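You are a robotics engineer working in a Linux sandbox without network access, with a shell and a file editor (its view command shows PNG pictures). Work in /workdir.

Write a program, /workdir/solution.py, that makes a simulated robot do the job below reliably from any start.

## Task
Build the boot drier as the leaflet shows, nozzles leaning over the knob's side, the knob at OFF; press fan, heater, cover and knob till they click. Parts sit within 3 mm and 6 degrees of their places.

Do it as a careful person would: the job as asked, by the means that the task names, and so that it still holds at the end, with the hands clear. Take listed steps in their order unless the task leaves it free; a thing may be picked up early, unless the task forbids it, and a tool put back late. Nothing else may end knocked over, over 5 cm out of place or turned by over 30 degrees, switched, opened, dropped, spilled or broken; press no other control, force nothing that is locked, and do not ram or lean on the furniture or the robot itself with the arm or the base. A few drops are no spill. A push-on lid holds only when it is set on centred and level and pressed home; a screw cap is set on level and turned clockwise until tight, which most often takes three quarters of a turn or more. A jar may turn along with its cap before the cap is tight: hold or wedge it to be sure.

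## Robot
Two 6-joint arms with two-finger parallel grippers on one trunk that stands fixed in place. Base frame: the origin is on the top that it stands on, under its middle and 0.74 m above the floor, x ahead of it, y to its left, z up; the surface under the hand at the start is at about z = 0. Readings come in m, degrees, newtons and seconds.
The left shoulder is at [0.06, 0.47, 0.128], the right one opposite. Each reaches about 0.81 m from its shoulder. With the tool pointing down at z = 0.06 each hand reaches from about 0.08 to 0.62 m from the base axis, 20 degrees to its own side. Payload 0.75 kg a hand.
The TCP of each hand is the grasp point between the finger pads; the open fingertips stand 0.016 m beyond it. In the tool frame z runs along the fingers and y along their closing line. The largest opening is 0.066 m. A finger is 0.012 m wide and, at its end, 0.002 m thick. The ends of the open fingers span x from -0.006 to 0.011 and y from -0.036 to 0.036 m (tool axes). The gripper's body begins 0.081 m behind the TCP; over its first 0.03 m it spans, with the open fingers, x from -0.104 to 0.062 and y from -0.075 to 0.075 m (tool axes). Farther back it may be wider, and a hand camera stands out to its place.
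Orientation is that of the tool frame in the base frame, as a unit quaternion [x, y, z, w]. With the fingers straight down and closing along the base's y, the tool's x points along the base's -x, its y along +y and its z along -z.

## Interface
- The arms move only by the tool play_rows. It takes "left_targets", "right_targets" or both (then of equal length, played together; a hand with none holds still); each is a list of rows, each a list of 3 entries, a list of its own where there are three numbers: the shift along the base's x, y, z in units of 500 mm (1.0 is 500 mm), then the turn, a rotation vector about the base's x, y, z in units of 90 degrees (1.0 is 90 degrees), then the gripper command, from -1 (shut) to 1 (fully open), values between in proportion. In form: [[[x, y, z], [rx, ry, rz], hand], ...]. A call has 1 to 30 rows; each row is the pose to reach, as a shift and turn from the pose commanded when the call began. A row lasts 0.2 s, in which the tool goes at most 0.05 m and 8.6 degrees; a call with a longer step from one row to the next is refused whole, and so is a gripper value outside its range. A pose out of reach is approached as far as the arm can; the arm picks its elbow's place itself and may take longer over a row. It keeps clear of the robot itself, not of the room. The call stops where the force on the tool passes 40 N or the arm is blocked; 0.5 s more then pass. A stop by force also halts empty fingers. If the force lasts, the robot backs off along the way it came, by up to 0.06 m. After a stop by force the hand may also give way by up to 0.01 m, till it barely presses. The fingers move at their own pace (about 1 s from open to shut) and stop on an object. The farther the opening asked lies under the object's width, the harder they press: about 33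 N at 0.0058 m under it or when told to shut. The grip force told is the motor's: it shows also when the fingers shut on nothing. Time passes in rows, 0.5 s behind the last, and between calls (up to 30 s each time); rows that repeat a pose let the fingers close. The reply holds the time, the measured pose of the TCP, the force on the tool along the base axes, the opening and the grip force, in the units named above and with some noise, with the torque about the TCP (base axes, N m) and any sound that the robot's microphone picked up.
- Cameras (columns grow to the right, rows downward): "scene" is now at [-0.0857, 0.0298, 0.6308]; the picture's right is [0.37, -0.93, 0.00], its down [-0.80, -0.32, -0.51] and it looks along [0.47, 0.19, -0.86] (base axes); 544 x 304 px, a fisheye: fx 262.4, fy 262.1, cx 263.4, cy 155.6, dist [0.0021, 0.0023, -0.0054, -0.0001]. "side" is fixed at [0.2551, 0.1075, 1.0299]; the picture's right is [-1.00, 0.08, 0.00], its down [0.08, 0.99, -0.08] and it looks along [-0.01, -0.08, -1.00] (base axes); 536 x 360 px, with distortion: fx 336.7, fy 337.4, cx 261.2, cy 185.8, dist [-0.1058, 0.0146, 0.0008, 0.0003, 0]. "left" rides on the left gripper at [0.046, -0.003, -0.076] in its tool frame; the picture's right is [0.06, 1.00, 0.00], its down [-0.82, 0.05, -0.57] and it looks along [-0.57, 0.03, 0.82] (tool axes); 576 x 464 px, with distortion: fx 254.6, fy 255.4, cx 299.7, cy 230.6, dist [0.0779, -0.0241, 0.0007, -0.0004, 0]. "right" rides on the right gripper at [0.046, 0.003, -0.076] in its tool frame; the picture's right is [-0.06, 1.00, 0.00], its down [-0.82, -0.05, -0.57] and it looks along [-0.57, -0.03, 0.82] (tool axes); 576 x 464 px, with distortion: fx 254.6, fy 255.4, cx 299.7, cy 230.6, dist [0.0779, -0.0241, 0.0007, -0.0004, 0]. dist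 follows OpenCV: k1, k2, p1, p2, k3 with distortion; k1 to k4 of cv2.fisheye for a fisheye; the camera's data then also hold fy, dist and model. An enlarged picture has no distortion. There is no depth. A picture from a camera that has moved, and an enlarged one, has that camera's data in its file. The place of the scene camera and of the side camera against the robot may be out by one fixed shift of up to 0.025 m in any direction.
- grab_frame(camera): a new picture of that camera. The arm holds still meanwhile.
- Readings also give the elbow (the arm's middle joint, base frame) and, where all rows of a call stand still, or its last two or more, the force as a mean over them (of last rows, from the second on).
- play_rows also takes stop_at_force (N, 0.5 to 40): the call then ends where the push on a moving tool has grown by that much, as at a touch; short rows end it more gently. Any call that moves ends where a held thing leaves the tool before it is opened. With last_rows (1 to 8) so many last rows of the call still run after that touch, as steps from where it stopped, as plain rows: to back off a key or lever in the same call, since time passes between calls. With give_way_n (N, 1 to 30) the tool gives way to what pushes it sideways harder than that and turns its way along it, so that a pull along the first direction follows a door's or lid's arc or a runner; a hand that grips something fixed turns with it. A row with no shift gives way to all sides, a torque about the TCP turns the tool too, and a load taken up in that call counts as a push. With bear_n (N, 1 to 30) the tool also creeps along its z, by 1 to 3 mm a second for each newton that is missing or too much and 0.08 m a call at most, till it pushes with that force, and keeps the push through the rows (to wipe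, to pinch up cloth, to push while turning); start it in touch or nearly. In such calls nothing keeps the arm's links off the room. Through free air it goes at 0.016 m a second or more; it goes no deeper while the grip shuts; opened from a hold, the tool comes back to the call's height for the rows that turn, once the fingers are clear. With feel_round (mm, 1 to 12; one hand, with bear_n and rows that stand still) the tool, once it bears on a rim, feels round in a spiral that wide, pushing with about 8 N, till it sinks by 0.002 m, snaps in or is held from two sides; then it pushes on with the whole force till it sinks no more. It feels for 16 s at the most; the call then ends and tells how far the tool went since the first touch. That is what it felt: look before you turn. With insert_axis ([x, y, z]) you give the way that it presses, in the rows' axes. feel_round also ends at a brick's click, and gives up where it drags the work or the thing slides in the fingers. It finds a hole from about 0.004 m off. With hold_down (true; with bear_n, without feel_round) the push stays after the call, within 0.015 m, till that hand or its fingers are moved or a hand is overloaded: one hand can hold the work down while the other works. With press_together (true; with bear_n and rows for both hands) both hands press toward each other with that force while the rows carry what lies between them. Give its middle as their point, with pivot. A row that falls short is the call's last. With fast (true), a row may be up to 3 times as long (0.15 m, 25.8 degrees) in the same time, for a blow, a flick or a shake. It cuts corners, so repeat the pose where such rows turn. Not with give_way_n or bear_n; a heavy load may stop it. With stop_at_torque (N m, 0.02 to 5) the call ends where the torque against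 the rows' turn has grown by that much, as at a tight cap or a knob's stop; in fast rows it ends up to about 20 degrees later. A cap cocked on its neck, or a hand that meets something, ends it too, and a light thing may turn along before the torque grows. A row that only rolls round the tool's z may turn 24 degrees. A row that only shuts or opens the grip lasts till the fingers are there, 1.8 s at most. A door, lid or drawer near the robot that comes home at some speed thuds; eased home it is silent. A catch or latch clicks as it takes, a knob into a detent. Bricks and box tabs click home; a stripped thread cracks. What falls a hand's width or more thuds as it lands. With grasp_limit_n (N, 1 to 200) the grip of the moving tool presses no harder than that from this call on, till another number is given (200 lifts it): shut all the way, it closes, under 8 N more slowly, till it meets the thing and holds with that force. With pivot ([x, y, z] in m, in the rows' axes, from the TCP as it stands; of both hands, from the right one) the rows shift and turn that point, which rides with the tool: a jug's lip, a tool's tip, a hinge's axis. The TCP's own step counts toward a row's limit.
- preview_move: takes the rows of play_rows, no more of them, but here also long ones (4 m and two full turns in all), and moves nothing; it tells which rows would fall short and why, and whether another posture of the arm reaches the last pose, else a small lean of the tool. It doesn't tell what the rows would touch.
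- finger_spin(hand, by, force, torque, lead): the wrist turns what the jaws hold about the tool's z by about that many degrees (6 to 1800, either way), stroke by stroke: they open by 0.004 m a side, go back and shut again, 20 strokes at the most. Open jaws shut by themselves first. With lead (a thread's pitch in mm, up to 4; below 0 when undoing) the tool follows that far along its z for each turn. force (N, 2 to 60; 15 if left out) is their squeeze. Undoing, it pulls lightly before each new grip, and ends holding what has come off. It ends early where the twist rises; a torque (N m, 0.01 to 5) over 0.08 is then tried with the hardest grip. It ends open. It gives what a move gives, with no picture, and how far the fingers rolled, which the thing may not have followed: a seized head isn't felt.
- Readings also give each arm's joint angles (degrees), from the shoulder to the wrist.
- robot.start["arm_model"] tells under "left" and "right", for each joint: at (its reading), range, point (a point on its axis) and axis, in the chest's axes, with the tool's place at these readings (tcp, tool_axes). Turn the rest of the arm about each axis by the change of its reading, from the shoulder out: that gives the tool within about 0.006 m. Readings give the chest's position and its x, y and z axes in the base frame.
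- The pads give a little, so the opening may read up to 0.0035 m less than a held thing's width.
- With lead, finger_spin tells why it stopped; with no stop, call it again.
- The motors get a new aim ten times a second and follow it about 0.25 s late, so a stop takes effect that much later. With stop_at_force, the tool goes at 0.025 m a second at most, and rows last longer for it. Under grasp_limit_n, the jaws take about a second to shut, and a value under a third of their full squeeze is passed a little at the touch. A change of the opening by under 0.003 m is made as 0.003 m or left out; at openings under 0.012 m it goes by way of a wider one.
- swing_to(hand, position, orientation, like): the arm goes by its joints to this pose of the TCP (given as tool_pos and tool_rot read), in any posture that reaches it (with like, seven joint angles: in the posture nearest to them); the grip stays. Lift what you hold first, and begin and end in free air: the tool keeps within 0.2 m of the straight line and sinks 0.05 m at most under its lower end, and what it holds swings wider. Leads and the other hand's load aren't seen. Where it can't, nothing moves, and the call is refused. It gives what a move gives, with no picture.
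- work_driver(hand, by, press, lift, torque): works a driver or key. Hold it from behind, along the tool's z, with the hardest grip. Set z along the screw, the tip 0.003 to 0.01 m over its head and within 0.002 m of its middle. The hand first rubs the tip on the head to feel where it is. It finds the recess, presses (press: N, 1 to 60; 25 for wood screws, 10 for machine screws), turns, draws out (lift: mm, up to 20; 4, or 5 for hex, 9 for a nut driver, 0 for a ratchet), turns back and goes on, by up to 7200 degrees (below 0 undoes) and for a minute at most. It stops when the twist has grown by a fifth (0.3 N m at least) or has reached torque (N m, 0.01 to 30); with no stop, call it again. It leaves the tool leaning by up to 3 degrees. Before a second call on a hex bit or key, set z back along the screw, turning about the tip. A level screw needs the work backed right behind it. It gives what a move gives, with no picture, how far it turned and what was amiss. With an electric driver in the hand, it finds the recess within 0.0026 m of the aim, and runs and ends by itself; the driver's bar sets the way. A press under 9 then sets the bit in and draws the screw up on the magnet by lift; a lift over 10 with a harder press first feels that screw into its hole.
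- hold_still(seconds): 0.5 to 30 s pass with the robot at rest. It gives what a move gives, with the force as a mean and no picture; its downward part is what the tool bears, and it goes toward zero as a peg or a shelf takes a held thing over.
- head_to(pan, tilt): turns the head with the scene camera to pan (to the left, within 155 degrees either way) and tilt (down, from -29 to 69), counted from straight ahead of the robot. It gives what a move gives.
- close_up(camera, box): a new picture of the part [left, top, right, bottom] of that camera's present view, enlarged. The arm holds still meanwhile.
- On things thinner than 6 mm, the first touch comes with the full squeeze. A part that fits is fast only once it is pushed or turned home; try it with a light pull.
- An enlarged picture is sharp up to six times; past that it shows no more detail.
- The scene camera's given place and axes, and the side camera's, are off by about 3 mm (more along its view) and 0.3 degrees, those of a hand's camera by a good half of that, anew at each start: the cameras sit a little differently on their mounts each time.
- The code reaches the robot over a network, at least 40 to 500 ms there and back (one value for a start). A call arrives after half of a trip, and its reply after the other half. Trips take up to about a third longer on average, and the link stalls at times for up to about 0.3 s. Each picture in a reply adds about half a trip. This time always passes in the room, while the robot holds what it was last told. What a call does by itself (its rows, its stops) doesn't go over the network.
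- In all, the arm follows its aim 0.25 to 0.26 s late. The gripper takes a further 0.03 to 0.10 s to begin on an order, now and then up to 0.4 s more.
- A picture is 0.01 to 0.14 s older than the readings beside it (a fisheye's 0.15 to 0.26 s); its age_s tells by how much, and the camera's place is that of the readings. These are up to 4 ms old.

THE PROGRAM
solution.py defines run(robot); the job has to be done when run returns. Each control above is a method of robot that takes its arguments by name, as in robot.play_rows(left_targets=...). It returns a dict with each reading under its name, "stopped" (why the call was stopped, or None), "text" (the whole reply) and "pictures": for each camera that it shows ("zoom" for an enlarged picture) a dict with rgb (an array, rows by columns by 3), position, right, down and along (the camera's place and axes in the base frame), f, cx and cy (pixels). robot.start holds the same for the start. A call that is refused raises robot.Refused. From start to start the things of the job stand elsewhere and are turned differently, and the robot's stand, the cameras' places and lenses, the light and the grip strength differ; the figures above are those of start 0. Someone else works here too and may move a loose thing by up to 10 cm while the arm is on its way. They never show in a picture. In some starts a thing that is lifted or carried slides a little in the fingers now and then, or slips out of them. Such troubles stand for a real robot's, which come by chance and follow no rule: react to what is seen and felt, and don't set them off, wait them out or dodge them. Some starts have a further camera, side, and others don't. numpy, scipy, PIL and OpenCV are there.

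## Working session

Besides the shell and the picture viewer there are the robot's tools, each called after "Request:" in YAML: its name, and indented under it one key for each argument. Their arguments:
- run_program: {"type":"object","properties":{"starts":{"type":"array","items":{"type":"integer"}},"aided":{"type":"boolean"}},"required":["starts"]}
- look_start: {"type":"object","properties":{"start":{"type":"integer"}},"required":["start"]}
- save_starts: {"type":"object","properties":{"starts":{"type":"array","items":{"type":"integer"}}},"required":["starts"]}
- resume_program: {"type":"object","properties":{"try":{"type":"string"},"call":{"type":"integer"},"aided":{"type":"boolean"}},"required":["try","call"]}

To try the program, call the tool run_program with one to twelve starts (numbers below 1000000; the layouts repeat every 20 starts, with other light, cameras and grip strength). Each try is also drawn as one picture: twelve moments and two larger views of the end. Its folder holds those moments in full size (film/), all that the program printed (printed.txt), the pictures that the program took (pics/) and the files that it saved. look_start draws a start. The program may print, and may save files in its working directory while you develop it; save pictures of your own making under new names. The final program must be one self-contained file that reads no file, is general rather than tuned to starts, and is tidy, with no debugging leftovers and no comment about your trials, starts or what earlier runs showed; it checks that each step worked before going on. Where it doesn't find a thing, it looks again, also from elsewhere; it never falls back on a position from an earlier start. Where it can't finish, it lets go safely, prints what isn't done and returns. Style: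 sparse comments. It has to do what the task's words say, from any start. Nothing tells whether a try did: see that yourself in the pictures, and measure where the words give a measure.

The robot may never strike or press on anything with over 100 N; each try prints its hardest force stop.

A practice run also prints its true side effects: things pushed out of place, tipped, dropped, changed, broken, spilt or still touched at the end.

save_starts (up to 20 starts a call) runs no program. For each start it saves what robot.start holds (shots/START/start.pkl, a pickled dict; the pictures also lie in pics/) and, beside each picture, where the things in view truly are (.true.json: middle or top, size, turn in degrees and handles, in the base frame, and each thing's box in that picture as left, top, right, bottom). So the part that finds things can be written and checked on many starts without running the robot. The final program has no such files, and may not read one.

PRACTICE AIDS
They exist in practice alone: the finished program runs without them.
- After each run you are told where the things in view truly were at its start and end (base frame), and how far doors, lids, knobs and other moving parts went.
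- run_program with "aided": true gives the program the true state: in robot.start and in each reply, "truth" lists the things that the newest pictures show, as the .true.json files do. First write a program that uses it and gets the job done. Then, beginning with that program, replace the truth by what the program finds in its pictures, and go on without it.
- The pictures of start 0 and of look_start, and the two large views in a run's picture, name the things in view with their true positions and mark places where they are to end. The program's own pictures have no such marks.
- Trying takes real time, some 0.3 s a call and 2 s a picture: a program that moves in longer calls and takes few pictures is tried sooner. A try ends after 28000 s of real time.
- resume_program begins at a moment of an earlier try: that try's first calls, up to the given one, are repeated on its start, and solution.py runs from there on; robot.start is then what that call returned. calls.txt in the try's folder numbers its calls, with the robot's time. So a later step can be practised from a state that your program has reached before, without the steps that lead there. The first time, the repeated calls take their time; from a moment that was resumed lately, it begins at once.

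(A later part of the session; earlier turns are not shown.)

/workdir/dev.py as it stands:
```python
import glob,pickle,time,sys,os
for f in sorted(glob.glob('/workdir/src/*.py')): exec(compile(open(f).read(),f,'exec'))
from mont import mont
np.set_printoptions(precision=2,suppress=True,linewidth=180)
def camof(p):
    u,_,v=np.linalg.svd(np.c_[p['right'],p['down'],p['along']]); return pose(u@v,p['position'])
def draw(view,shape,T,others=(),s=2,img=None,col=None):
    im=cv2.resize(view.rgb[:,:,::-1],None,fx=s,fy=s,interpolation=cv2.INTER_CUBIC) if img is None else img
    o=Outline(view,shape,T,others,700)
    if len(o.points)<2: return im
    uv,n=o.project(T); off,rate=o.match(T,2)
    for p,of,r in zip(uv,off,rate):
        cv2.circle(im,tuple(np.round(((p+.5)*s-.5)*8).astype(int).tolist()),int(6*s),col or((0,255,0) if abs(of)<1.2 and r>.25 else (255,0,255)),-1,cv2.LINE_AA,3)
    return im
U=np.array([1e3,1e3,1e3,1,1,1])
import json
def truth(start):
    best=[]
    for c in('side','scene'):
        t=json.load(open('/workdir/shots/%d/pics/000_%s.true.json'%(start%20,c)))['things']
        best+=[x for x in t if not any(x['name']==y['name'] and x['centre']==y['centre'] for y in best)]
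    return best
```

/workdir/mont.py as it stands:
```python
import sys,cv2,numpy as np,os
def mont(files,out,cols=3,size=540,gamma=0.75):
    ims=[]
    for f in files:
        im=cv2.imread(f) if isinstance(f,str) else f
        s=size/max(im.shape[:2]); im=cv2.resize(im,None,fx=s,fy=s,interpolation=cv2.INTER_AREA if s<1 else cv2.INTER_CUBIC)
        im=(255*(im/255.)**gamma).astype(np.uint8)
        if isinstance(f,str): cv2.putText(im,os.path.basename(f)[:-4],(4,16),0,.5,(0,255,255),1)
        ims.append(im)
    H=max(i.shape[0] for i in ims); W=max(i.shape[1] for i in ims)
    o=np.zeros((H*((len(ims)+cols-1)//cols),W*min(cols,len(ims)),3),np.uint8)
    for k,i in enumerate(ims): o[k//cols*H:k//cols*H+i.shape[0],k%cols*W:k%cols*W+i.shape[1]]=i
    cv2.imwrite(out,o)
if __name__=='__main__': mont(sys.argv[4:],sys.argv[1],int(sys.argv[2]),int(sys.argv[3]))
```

```bash
cd /workdir && ls && wc -l src/*.py dev.py t3.py && cat src/a_geom.py src/b_shape.py src/c_parts.py
```

```text
P.json
ba.py
dev.py
grid.py
k1.py
k2.py
lib0.py
m1.py
m2.py
m3.py
m4.py
m5.py
m6.py
m7.py
mont.py
pics
pm.py
runs
shots
solution.py
src
start0
t1.py
t2.py
t3.py
v
   73 src/a_geom.py
   61 src/b_shape.py
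  168 src/c_parts.py
  223 src/d_vision.py
   86 src/e_belief.py
  207 src/f_world.py
   22 dev.py
   30 t3.py
  870 total
from functools import partial

import cv2
import numpy as np
from scipy.spatial.transform import Rotation

MM = 0.001
EYE = np.eye(4)
UP = np.array([0, 0, 1.0])
inv, norm = np.linalg.inv, np.linalg.norm


# ---------------------------------------------------------------- geometry

def turn(vector):
    return cv2.Rodrigues(np.radians(np.array(vector, float)))[0]


def spin(axis, degrees):
    a, i, j = np.radians(degrees), (axis + 1) % 3, (axis + 2) % 3
    R = np.zeros(np.shape(a) + (3, 3))
    R[..., axis, axis] = 1
    R[..., i, i] = R[..., j, j] = np.cos(a)
    R[..., j, i], R[..., i, j] = np.sin(a), -np.sin(a)
    return R


rx, ry, rz = (partial(spin, axis) for axis in range(3))


def pose(R=np.eye(3), p=(0, 0, 0)):
    T = np.zeros(np.broadcast_shapes(R.shape[:-2], np.shape(p)[:-1]) + (4, 4))
    T[..., :3, :3], T[..., :3, 3], T[..., 3, 3] = R, p, 1
    return T


def at(x, y, z, R=np.eye(3)):
    return pose(R, np.array([x, y, z]) * MM)


def apply(T, points):
    if T.ndim == 2:
        return points @ T[:3, :3].T + T[:3, 3]
    return points @ T[:, :3, :3].transpose(0, 2, 1) + T[:, None, :3, 3]


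def rotvec(R):
    return Rotation.from_matrix(R[:3, :3]).as_rotvec(degrees=True)


def unit(v):
    return v / np.maximum(norm(v, axis=-1, keepdims=True), 1e-12)


def shifted(T, d):
    return pose(T[..., :3, :3], T[..., :3, 3] + d)


def delta(A, B):
    """Shift (m) and turn (degrees) that take pose A to pose B."""
    return np.r_[B[:3, 3] - A[:3, 3], rotvec(B[:3, :3] @ A[:3, :3].T)]


def moved(T, d):
    return pose(turn(d[3:]) @ T[:3, :3], T[:3, 3] + d[:3])


def tilt_of(T):
    return np.degrees(np.arccos(np.clip(T[..., 2, 2], -1, 1)))


def yaw_of(T):
    return np.degrees(np.arctan2(T[1, 0] - T[0, 1], T[0, 0] + T[1, 1]))


# ---------------------------------------------------------------- shapes

PAINT = {name: np.log(np.array(rgb, float) + 8) for name, rgb in dict(
    dark=(72, 73, 77), black=(30, 29, 27), white=(225, 225, 220), grey=(195, 195, 188),
    steel=(120, 120, 118), vent=(95, 95, 100), orange=(235, 145, 70), red=(195, 70, 62),
    blue=(85, 130, 200), teal=(55, 150, 145), wood=(170, 130, 85), board=(75, 100, 88),
    table=(175, 165, 145)).items()}


def rect(w, d, z, x=0, y=0):
    return np.array([[x - w / 2, y - d / 2, z], [x + w / 2, y - d / 2, z],
                     [x + w / 2, y + d / 2, z], [x - w / 2, y + d / 2, z]], float)


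def ring(r, z, x=0, y=0, n=24):
    a = np.arange(n) * 2 * np.pi / n
    return np.c_[x + r * np.cos(a), y + r * np.sin(a), np.full(n, z)]


class Shape:
    """A surface of flat faces, given in mm, with the edges that show in a picture."""

    def __init__(self):
        self.faces, self.edges, self.colours, self.backdrop = [], [], set(), False

    def face(self, points, paint):
        p = points * MM
        self.colours.add(paint)
        normal = unit(np.cross(p - p[0], np.roll(p, -1, 0) - p[0]).sum(0))
        self.faces += [(p[[0, k, k + 1]], normal, PAINT[paint]) for k in range(1, len(p) - 1)]
        return [(a, b, normal) for a, b in zip(p, np.roll(p, -1, 0))]

    def loft(self, paint, *rings, caps=True, soft=False):
        sides = []
        for low, high in zip(rings, rings[1:]):
            for k in range(len(low)):
                sides += self.face(np.array([low[k - 1], low[k], high[k], high[k - 1]]), paint)
        if caps:
            sides += self.face(rings[0][::-1], paint) + self.face(rings[-1], paint)
        seen = {}
        for a, b, normal in sides:
            other = seen.pop((b.tobytes(), a.tobytes()), None)
            if other is None:
                seen[a.tobytes(), b.tobytes()] = normal
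            elif np.cross(normal, other) @ (b - a) > 1e-9:
                self.edges.append((a, b, normal, other, not soft and normal @ other < 0.95))
        return self

    def mark(self, paint, points):
        self.edges += [(a, b, n, n, True) for a, b, n in self.face(points, paint)]
        return self

    def done(self):
        self.tris, self.normals, self.paints = map(np.array, zip(*self.faces))
        self.a, self.b, self.left, self.right, self.sharp = map(np.array, zip(*self.edges))
        self.corners = np.unique(self.tris.reshape(-1, 3), axis=0)
        self.middle = (self.corners.min(0) + self.corners.max(0)) / 2
        self.radius = norm(self.corners - self.middle, axis=1).max()
        return self


# ---------------------------------------------------------------- the kit (mm)

PAD = np.array([1.7, 0, 8]) * MM
HALF_TURN = (EYE, pose(rz(180)))
AROUND = range(-180, 180, 15)
FROM_ABOVE = (-45, -30, -20, -10, 0, 10, 20, 30, 45)


def span(x0, x1, y0, y1, z):
    return rect(x1 - x0, y1 - y0, z, (x0 + x1) / 2, (y0 + y1) / 2)


def block(w, d, z0, z1, x=0, y=0):
    return np.array([[x, y, (z0 + z1) / 2], [w / 2, d / 2, (z1 - z0) / 2]]) * MM


def socket(shape, paint, w, d, z0, z1, x=0, flat=1.5, wall=3.0, lead=3.0):
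    steps = ((0, z0), (0, z1), (flat, z1), (wall, z1 - lead), (wall, z0))
    return shape.loft(paint, *[rect(w - 2 * i, d - 2 * i, z, x) for i, z in steps], caps=False)


def rounded(shape, paint, w, d, z0, z1, r, y=0):
    steps = ((0, z0), (0, z1 - r), (0.3 * r, z1 - 0.3 * r), (r, z1))
    return shape.loft(paint, *[rect(w - 2 * i, d - 2 * i, z, 0, y) for i, z in steps], soft=True)


def grille(shape, paint, x, count, pitch, width, z0, z1):
    for side in (1, -1):
        for y in (np.arange(count) - (count - 1) / 2) * pitch:
            a, b = y - width / 2, y + width / 2
            shape.mark(paint, np.array([[x, a, z0], [x, b, z0], [x, b, z1], [x, a, z1]]) * [side, side, 1])
    return shape


def pinches(points, heading, width, leans):
    """Grasps (tool pose in the part, width) that close along a level heading of the part."""
    turns = [rz(heading - 90 + flip) @ ry(180 + lean) for flip in (0, 180) for lean in leans]
    return [(pose(R, np.array(p) * MM - R @ PAD), width * MM) for p in points for R in turns]


class Kind:
    """How a sort of thing looks, what room it takes, how it can rest and how it can be held."""

    def __init__(self, shape, paint, blocks, rests=(), twins=(EYE,), grasps=()):
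        self.shape, self.paint, self.blocks = shape.done(), paint, np.array(blocks)
        self.twins, self.grasps = twins, list(grasps)
        self.rests = []
        for R in (np.eye(3), *rests):
            lowest, middle = (shape.corners @ R[2]).min(), R @ shape.middle
            self.rests.append(pose(R, (-middle[0], -middle[1], -lowest)))


def make_board():
    shape = Shape().loft('board', rect(270, 700, -6), rect(270, 700, 0))
    shape.backdrop = True
    return Kind(shape, 'board', [block(270, 700, -30, 0)])


def make_stand():
    return Kind(socket(Shape(), 'wood', 79.2, 15.2, 0, 10), 'wood', [block(80, 16, 0, 10)])


def make_leaflet():
    shape = Shape().loft('white', rect(4, 420, 0), rect(4, 420, 265, 124))
    return Kind(shape, 'white', [block(200, 420, z, z + 45, 98 + z * 0.47) for z in range(0, 265, 45)])


def make_column(foot, radius, height):
    shape = Shape().loft('dark', ring(foot, 0, n=8), ring(foot, 20, n=8))
    shape.loft('dark', ring(radius, 20, n=8), ring(radius, height, n=8))
    return Kind(shape, 'dark', [block(1.8 * foot, 1.8 * foot, 0, 20), block(1.8 * radius, 1.8 * radius, 0, height)])


def make_case():
    shape = socket(Shape(), 'dark', 215.2, 91.2, 0, 55, flat=2.4, wall=3.6, lead=2.4)
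    shape.face(rect(208, 84, 10), 'dark')
    rounded(shape, 'dark', 216, 52.4, 0, 34, 3, -71.8)
    socket(shape, 'grey', 15.2, 79.2, 10, 28, -72)
    socket(shape, 'grey', 25.2, 63.2, 10, 24, 62)
    shape.loft('steel', ring(16, 10, -8), ring(16, 18, -8), caps=False).mark('white', ring(16, 18, -8))
    for x, y, z0, z1 in ((-8, 0, 18, 35), (60, -70, 34, 44)):
        shape.loft('steel', *[ring(r, z, x, y, 12) for r, z in ((3, z0), (3, z1 - 2), (1.5, z1))], soft=True)
        shape.mark('white', ring(1.5, z1 + 0.02, x, y, 12))
    strokes = [(x, x + 2, -68.5, -59) for x in (-95.1, -61.7, -51.9, -42, -32.1, -28.3, -19.2)]
    strokes += [(-28.3, -20.9, y, y + 1.6) for y in (-68.5, -64.5, -60.6)]
    strokes += [(-64.6, -56.7, -60.6, -59), (78.5, 84.3, -75, -73.7), (89.2, 90.9, -74.9, -66.3),
                (93.2, 94.9, -74.9, -70)]
    for x in (30.3, 36.2):
        strokes += [(x, x + 1.5, -73.9, -67.2), (x, x + 4.9, -68.4, -67.2), (x, x + 4.9, -71.4, -70.2)]
    for stroke in strokes:
        shape.mark('white', span(*stroke, 34.4))
    for x, y, r in ((-81.05, -63.75, 4.85), (-70.3, -63.75, 4.85), (25.85, -70.6, 3.4)):
        shape.mark('white', ring(r, 34.4, x, y, 16)).mark('dark', ring(0.63 * r, 34.42, x, y, 12))
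    walls = [block(216, 4, 0, 55, 0, y) for y in (-44, 44)] + [block(4, 92, 0, 55, x) for x in (-106, 106)]
    return Kind(shape, 'dark', walls + [
        block(216, 98, 0, 10), block(216, 52, 0, 34, 0, -72), block(15, 79, 0, 28, -72),
        block(25, 63, 0, 24, 62), block(6, 6, 0, 35, -8), block(6, 6, 0, 44, 60, -70)])


def make_filter():
    shape = Shape().loft('blue', rect(6, 70, 0), rect(8, 72, 2), rect(8, 72, 35))
    return Kind(grille(shape, 'grey', 4.3, 18, 3.55, 2.7, 5, 30), 'blue', [block(8, 72, 0, 35)],
                (ry(90), rx(180)), HALF_TURN, pinches([(0, 0, 29.5)], 0, 8, FROM_ABOVE))


def make_heater():
    shape = Shape().loft('red', rect(17.2, 55.2, 0), rect(18, 56, 0.6), rect(18, 56, 34))
    grasps = pinches([(0, 0, 26)], 0, 18, FROM_ABOVE) + pinches([(0, 0, 17)], 0, 18, AROUND)
    grasps += pinches([(-3.5, 0, 20), (3.5, 0, 20)], 90, 56, range(-175, 180, 10))
    return Kind(grille(shape, 'white', 9.4, 14, 3.4, 1.5, 13.2, 30.8), 'red', [block(18, 56, 0, 34)],
                (ry(90), rx(180), rx(90)), HALF_TURN, grasps)


def make_fan():
    shape = Shape().loft('orange', ring(29, 0, n=36), ring(29, 3, n=36))
    shape.loft('orange', ring(8, 3), ring(8, 28), ring(7, 29))
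    for a in range(0, 360, 30):
        shape.loft('orange', *[span(14, 28.5, -0.8, 0.8, z) @ rz(a).T for z in (3, 15)])
    grasps = [g for a in range(0, 180, 30) for g in pinches([(0, 0, 23)], a, 16, FROM_ABOVE)]
    return Kind(shape, 'orange', [block(58, 34, 0, 15), block(34, 58, 0, 15), block(16, 16, 0, 29)],
                (rx(147), rx(90)), [pose(rz(a)) for a in range(0, 360, 30)], grasps)


def make_cover():
    shape = Shape().loft('white', rect(216, 92, 7.2), rect(216, 92, 10.2))
    shape.loft('grey', rect(204, 80, 0), rect(206.8, 82.8, 3), rect(206.8, 82.8, 7.2), soft=True)
    for x in (-60, 60):
        socket(shape, 'grey', 43.2, 35.2, 10.2, 32.5, x)
        for k in range(-2, 3):
            shape.mark('vent', rect(3.6, 20, 10.6, x + 6 * k))
    rounded(shape, 'white', 36, 12, 10.2, 26.8, 2)
    blocks = [block(216, 92, 0, 10), block(36, 12, 0, 27), block(43, 35, 0, 32, -60), block(43, 35, 0, 32, 60)]
    grasps = pinches([(0, 0, 21.5)], 90, 12, FROM_ABOVE[1:-1]) + pinches([(0, 0, 21.5)], 0, 36, FROM_ABOVE)
    return Kind(shape, 'white', blocks, (), HALF_TURN, grasps)


def make_tube():
    steps = ((1.2, 0), (0, 2.4), (0, 107.6), (1.2, 110), (3, 110), (3, 0), (1.2, 0))
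    shape = Shape().loft('teal', *[rect(36 - 2 * i, 28 - 2 * i, z) for i, z in steps], caps=False)
    points = [(0, 0, 14), (0, 0, 96)]
    twins = HALF_TURN + (at(0, 0, 110, rx(180)), at(0, 0, 110, ry(180)))
    return Kind(shape, 'teal', [block(36, 28, 0, 110)], (rx(90), ry(90)), twins,
                pinches(points, 90, 28, AROUND) + pinches(points, 0, 36, AROUND))


def make_nozzle():
    shape = Shape().loft('dark', rect(43.2, 35.2, 0), rect(43.2, 35.2, 21))
    side = np.array([[-18.2, 21.3], [18.2, 21.3], [17.7, 35.1], [8.3, 51.6], [-19.6, 68], [-32.8, 68],
                     [-37.6, 58.7], [-36.7, 55.8]])
    inward = unit(np.roll(side, -1, 0) - side) @ [[0, 1], [-1, 0]]
    inward = (inward + np.roll(inward, 1, 0)) / (1 + (inward * np.roll(inward, 1, 0)).sum(1))[:, None]
    steps = ((-21.4, 3), (-20.5, 0.9), (-18.4, 0), (18.4, 0), (20.5, 0.9), (21.4, 3))
    shape.loft('dark', *[np.c_[np.full(8, x), side + inward * i] for x, i in steps], soft=True)
    for x in range(-14, 15, 7):
        shape.mark('orange', span(x - 2.05, x + 2.05, -32.7, -20.5, 68.2))
    grasps = pinches([(0, -3, 41)], 0, 43, AROUND) + pinches([(0, 0, 11)], 90, 35, AROUND)
    return Kind(shape, 'dark', [block(43, 36, 0, 50), block(43, 40, 40, 68, 0, -18)],
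                (rx(71), ry(90), ry(-90), rx(-120), rx(-150)), (EYE,), grasps)


def make_knob():
    shape = Shape().loft('white', ring(15, 0, n=32), ring(15, 16.5, n=32), ring(13.5, 18, n=32))
    shape.mark('red', span(-13.7, -1.7, -1.4, 1.4, 18.4))
    grasps = [g for a in range(0, 180, 15) for g in pinches([(0, 0, 11.5)], a, 30, FROM_ABOVE)]
    return Kind(shape, 'white', [block(30, 18, 0, 18), block(18, 30, 0, 18)],
                (rx(180), rx(90), ry(90), ry(-90)), (EYE,), grasps)
```

```bash
cd /workdir && cat src/d_vision.py src/e_belief.py
```

```text
# ---------------------------------------------------------------- fitting shapes to pictures

OPPONENT = np.array([[1 / 3, 1 / 3, 1 / 3], [1, -1, 0], [0.5, 0.5, -1]], np.float32)


class View:
    """An undistorted picture and the pose of its camera."""

    def __init__(self, picture, frame):
        self.rgb, self.frame = picture['rgb'], frame
        self.f, self.c = picture['f'], np.array([picture['cx'], picture['cy']])
        self.size = np.array(self.rgb.shape[1::-1])
        self.blurred = {}

    @property
    def camera(self):
        return self.frame.T

    def smooth(self, sigma):
        if sigma not in self.blurred:
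            self.blurred[sigma] = cv2.GaussianBlur(self.rgb.astype(np.float32), (0, 0), sigma)
        return self.blurred[sigma]

    def local(self, points):
        return (points - self.camera[:3, 3]) @ self.camera[:3, :3]

    def project(self, points):
        p = self.local(points)
        return self.f * p[..., :2] / np.maximum(p[..., 2:], 1e-3) + self.c

    def rays(self, uv):
        return np.concatenate([(uv - self.c) / self.f, np.ones_like(uv[..., :1])], -1)

    def on_level(self, uv, z):
        d = self.rays(np.asarray(uv, float)) @ self.camera[:3, :3].T
        return self.camera[:3, 3] + d * (z - self.camera[2, 3]) / d[..., 2:]

    def inside(self, uv, margin=3):
        return ((uv > margin) & (uv < self.size - 1 - margin)).all(-1)

    def sample(self, uv, sigma):
        return cv2.remap(self.smooth(sigma), uv.astype(np.float32), None, cv2.INTER_LINEAR,
                         borderMode=cv2.BORDER_REPLICATE)

    def cast(self, scene, uv):
        """Depth, expected log colour and index in the scene of what these pixels show."""
        rays = self.rays(uv).astype(np.float32)
        nearness = np.zeros(len(uv), np.float32)
        colour = np.tile(PAINT['table'], (len(uv), 1))
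        owner = np.full(len(uv), -1)
        for index, (shape, T) in enumerate(scene):
            centre = self.local(apply(T, shape.middle))
            close = np.flatnonzero(norm(np.cross(unit(rays), centre), axis=1) < shape.radius)
            if not len(close):
                continue
            normals = shape.normals @ T[:3, :3].T
            tris = self.local(apply(T, shape.tris))
            sides = np.cross(tris[:, [1, 2, 0]], tris[:, [2, 0, 1]])
            volume = (sides[:, 0] * tris[:, 0]).sum(1)
            front = np.flatnonzero(volume < -1e-13)
            if not len(front):
                continue
            sides = (sides[front] / volume[front, None, None]).astype(np.float32)
            u, v, w = (rays[close] @ sides[:, k].T for k in range(3))
            hits = np.where(np.minimum(np.minimum(u, v), w) >= 0, u + v + w, 0)
            first = hits.argmax(1)
            near = hits[np.arange(len(close)), first] * (0.7 if index and shape.backdrop else 1)
            won = near > nearness[close]
            rows, face = close[won], front[first[won]]
            shade = np.log(0.5 + 0.5 * np.clip(normals[face, 2], -0.3, 1))
            nearness[rows], owner[rows] = near[won], index
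            colour[rows] = shape.paints[face] + shade[:, None]
        return 1 / np.maximum(nearness, 1e-3), colour, owner


class Outline:
    """Points on the edges of a shape that a view should show, with the expected colour step."""

    def __init__(self, view, shape, T, others=(), count=500, reach=1.5, margin=3):
        eye = apply(inv(T), view.camera[:3, 3])
        left = ((eye - shape.a) * shape.left).sum(1) > 0
        right = ((eye - shape.a) * shape.right).sum(1) > 0
        edge = np.flatnonzero((left != right) | (left & shape.sharp))
        span = shape.b[edge] - shape.a[edge]
        sight = (shape.a[edge] + shape.b[edge]) / 2 - eye
        length = norm(np.cross(span, unit(sight)), axis=1) / np.maximum(norm(sight, axis=1), 0.04)
        ends, total = np.cumsum(length * view.f), length.sum() * view.f
        marks = np.arange(0.5, total - 0.5, max(2.5, total / (8 * count)))
        k = np.searchsorted(ends, marks)
        along = 1 - (ends[k] - marks) / (length[k] * view.f)
        points = shape.a[edge[k]] + along[:, None] * span[k]
        world = apply(T, points)
        keep = np.flatnonzero(view.inside(view.project(world), margin) & (view.local(world)[:, 2] > 0.02))
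        keep = keep[::max(1, len(keep) // (2 * count))]
        self.view, self.edge, self.along = view, edge[k[keep]], along[keep]
        self.points, self.tangents = points[keep], unit(span[k[keep]])
        scene = [(shape, T), *others]
        world = apply(T, self.points + 0.1 * MM * (shape.left + shape.right)[self.edge])
        depth = view.cast(scene, view.project(world))[0]
        self.keep(depth > view.local(world)[:, 2] - 1.0 * MM)
        uv, normal = self.project(T)
        _, colour, owner = view.cast(scene, np.r_[uv + reach * normal, uv - reach * normal])
        n = len(uv)
        self.step = ((colour[:n] - colour[n:]) @ OPPONENT.T).astype(np.float32)
        self.trust = (self.step ** 2).sum(1) / ((self.step ** 2).sum(1) + 0.12)
        own = (owner[:n] == 0) | (owner[n:] == 0)
        self.keep(own & ((owner[:n] != owner[n:]) | (self.trust > 1e-3) | (shape.left != shape.right).any(1)[self.edge]
                         & (np.abs(shape.left @ T[2, :3]) < 0.5)[self.edge] & (np.abs(shape.right @ T[2, :3]) < 0.5)[self.edge]))

    def keep(self, mask):
        for name, value in vars(self).items():
            if isinstance(value, np.ndarray):
                setattr(self, name, value[mask])

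    def project(self, T):
        uv = self.view.project(apply(T, self.points))
        t = unit(self.view.project(apply(T, self.points + 0.1 * MM * self.tangents)) - uv)
        return uv, np.c_[t[:, 1], -t[:, 0]]

    def rate(self, step):
        """How well seen colour steps (points x places x 3) agree with the expected ones, 0 to 1."""
        size = np.sqrt((step * step).sum(-1)) + 1e-6
        cos = np.einsum('nsk,nk->ns', step, unit(self.step)) / size
        trust = self.trust[:, None]
        strength = size * size / (size * size + (0.05 + 0.12 * norm(self.step, axis=1)[:, None]) ** 2)
        return strength * ((1 - trust) * 0.7 + trust * np.maximum(cos, 0) ** 2)

    def match(self, T, window):
        """The likeliest edge across each point: its offset in pixels and its weight."""
        uv, normal = self.project(T)
        sigma, stride = (1.0, 1.0) if window < 8 else (2.0, 2.0)
        half = int(2 * window / stride) + 4
        offsets = np.arange(-half, half + 1) * stride
        line = uv[:, None] + offsets[:, None] * normal[:, None]
        side = 1.5 * sigma * np.c_[-normal[:, 1], normal[:, 0]][:, None]
        a, b = self.view.sample(line + side, sigma), self.view.sample(line - side, sigma)
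        profile = (a + b + self.view.sample(line, sigma)) / 3
        slope = norm(profile[:, 2:] - profile[:, :-2], axis=2)
        before, peak, after = slope[:, :-2], slope[:, 1:-1], slope[:, 2:]
        logs = np.log(profile + 8) @ OPPONENT.T
        skew = norm(a - b, axis=2)[:, 2:-2] / (1.5 * peak + 1)
        rate = self.rate(logs[:, 4:] - logs[:, :-4]) / (1 + (2 * skew) ** 2)
        rate *= (peak >= before) & (peak > after) & self.view.inside(line[:, 2:-2], 2)
        best = (rate * np.exp(-0.5 * (offsets[2:-2] / window) ** 2)).argmax(1)
        rows = np.arange(len(uv))
        before, peak, after = before[rows, best], peak[rows, best], after[rows, best]
        fine = np.clip(0.5 * (after - before) / np.maximum(2 * peak - before - after, 1e-6), -1, 1)
        return offsets[2:-2][best] + fine * stride, rate[rows, best]

    def jacobian(self, T):
        """Pixels across each edge per shift (m) and turn (degrees) of the shape."""
        world = apply(T, self.points)
        p, normal = self.view.local(world), self.project(T)[1]
        g = np.c_[normal, -(normal * p[:, :2]).sum(1) / p[:, 2]] * self.view.f / p[:, 2:]
        g = g @ self.view.camera[:3, :3].T
        return np.c_[g, np.radians(np.cross(world - T[:3, 3], g))]

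    def scan(self, T, radius, stride):
        """The mean rating of the outline for each shift of it in the picture."""
        uv, normal = self.project(T)
        steps = np.arange(-int(radius / stride), int(radius / stride) + 1) * stride
        shifts = np.stack(np.meshgrid(steps, steps), -1).reshape(-1, 2)
        places, reach = uv[:, None] + shifts, (0.8 * stride + 0.5) * normal[:, None]
        sigma = max(1.0, round(0.5 * stride))
        a, b = self.view.sample(places + reach, sigma), self.view.sample(places - reach, sigma)
        rate = self.rate(np.log((a + 8) / (b + 8)) @ OPPONENT.T)
        return shifts, (rate * self.trust[:, None]).sum(0) / (self.trust.sum() + 1)


def spread(shift, turn_by):
    """The covariance of a pose known to so many mm and degrees (numbers or triples)."""
    return np.diag(np.r_[np.ones(3) * shift * MM, np.ones(3) * turn_by] ** 2)


class Fit:
    """A shape's pose refined from a guess, held by a prior (pose and covariance)."""

    def __init__(self, views, shape, T, others, prior, windows, count=400):
        mean, known = prior[0], inv(prior[1])
        self.T, self.score, self.seen, self.prior = T, 0.0, 0, prior
        for k, window in enumerate(windows):
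            if k % 2 == 0:
                outlines = [Outline(view, shape, T, others, count) for view in views]
                outlines = [o for o in outlines if len(o.points) > 5]
                if not outlines:
                    return
            offset, rate = map(np.concatenate, zip(*(o.match(T, window) for o in outlines)))
            J = np.concatenate([o.jacobian(T) for o in outlines])
            trust = np.concatenate([o.trust for o in outlines])
            share = min(1, 60 / len(J)) / max(0.5, window / 3) ** 2
            pull, d = delta(T, mean), np.zeros(6)
            for width in (1.5, 1, 0.7, 0.5, 0.4):
                w = share * rate * (0.25 + trust) / (1 + ((offset - J @ d) / (width * window)) ** 2) ** 2
                H = J.T @ (J * w[:, None])
                d = np.linalg.solve(H + known, J.T @ (w * offset) + known @ pull)
            T = moved(T, d)
        good = rate * np.exp(-0.5 * ((offset - J @ d) / max(1.0, 0.5 * window)) ** 2)
        self.T, self.covariance = T, inv(H + known)
        self.seen, self.score = len(J), (good * trust).sum() / (trust.sum() + 1)


def search(views, shape, priors, others, radius, steps=14, keep=3):
    """Slides each prior's pose over the first view by up to radius (m) and refines the best places."""
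    view, found = views[0], []
    for prior in priors:
        T = prior[0]
        pixels = radius * view.f / max(view.local(apply(T, shape.middle))[2], 0.08)
        stride = max(2.0, pixels / steps)
        outline = Outline(view, shape, T, others, 110 if len(priors) == 1 else 60, min(stride, 3))
        if len(outline.points) < 10:
            continue
        depth = np.median(view.local(apply(T, outline.points))[:, 2])
        shifts, score = outline.scan(T, pixels, stride)
        for _ in range(keep if len(priors) == 1 else 1):
            k = score.argmax()
            found.append((score[k], shifted(T, view.camera[:3, :2] @ shifts[k] * depth / view.f), prior, stride))
            score[norm(shifts - shifts[k], axis=1) < 2.5 * stride] = 0
    found.sort(key=lambda f: -f[0])
    fits = [Fit(views, shape, T, others, prior, (2 * stride, 1.4 * stride, stride, 3, 2), 150)
            for _, T, prior, stride in found[:keep]]
    return max(fits, key=lambda f: f.score, default=None)


# ---------------------------------------------------------------- what is believed about poses

class Belief:
    """A Kalman filter over the error terms of all frames."""

    def __init__(self):
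        self.frames, self.P = [], np.zeros((0, 0))

    def add(self, frame):
        self.frames.append(frame)
        self.P = np.pad(self.P, (0, 6))
        return slice(len(self.P) - 6, len(self.P))

    def between(self, a, b, point):
        H = a.jacobian(point) - b.jacobian(point)
        return H, H @ self.P @ H.T

    def absorb(self, H, before, change, after):
        gain = self.P @ H.T @ inv(before)
        self.P = self.P - gain @ (before - after) @ gain.T
        self.P = (self.P + self.P.T) / 2
        for frame in self.frames:
            frame.correct(gain[frame.slots] @ change)
        self.refresh()

    def refresh(self):
        for frame in self.frames:
            frame.cached = None


class Frame:
    """A pose within a parent frame, uncertain by a shift and a turn in the parent's axes."""

    def __init__(self, belief, local=EYE, parent=None, covariance=0):
        self.belief, self.slots = belief, belief.add(self)
        self.reset(local, parent, covariance)

    @property
    def base(self):
        return self.parent.T if self.parent else EYE

    @property
    def T(self):
        if self.cached is None:
            self.cached = self.base @ self.local
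        return self.cached

    def reset(self, local, parent, covariance):
        self.local, self.parent = local, parent
        self.belief.P[self.slots] = self.belief.P[:, self.slots] = 0
        self.loosen(covariance)
        self.belief.refresh()

    def loosen(self, covariance):
        self.belief.P[self.slots, self.slots] += covariance

    def correct(self, d):
        self.local = moved(self.local, d)

    def jacobian(self, point):
        J = self.parent.jacobian(point) if self.parent else np.zeros((6, len(self.belief.P)))
        R, own = self.base[:3, :3], J[:, self.slots]
        own[:3, :3] = own[3:, 3:] = R
        own[:3, 3:] = np.radians(np.cross(R.T, point - self.T[:3, 3]).T)
        return J

    def attach(self, parent):
        """Moves to another parent without changing the pose or what is known about it."""
        T, F = self.T, np.eye(len(self.belief.P))
        J = self.jacobian(T[:3, 3]) - (parent.jacobian(T[:3, 3]) if parent else 0)
        self.parent = parent
        self.local = inv(self.base) @ T
        F[self.slots] = np.kron(np.eye(2), self.base[:3, :3].T) @ J
        self.belief.P = F @ self.belief.P @ F.T


class Thing(Frame):
    def __init__(self, belief, name, kind, local=None, parent=None, covariance=0):
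        super().__init__(belief, EYE if local is None else local, parent, covariance)
        self.name, self.kind, self.known = name, kind, local is not None

    @property
    def middle(self):
        return apply(self.T, self.kind.shape.middle)
```

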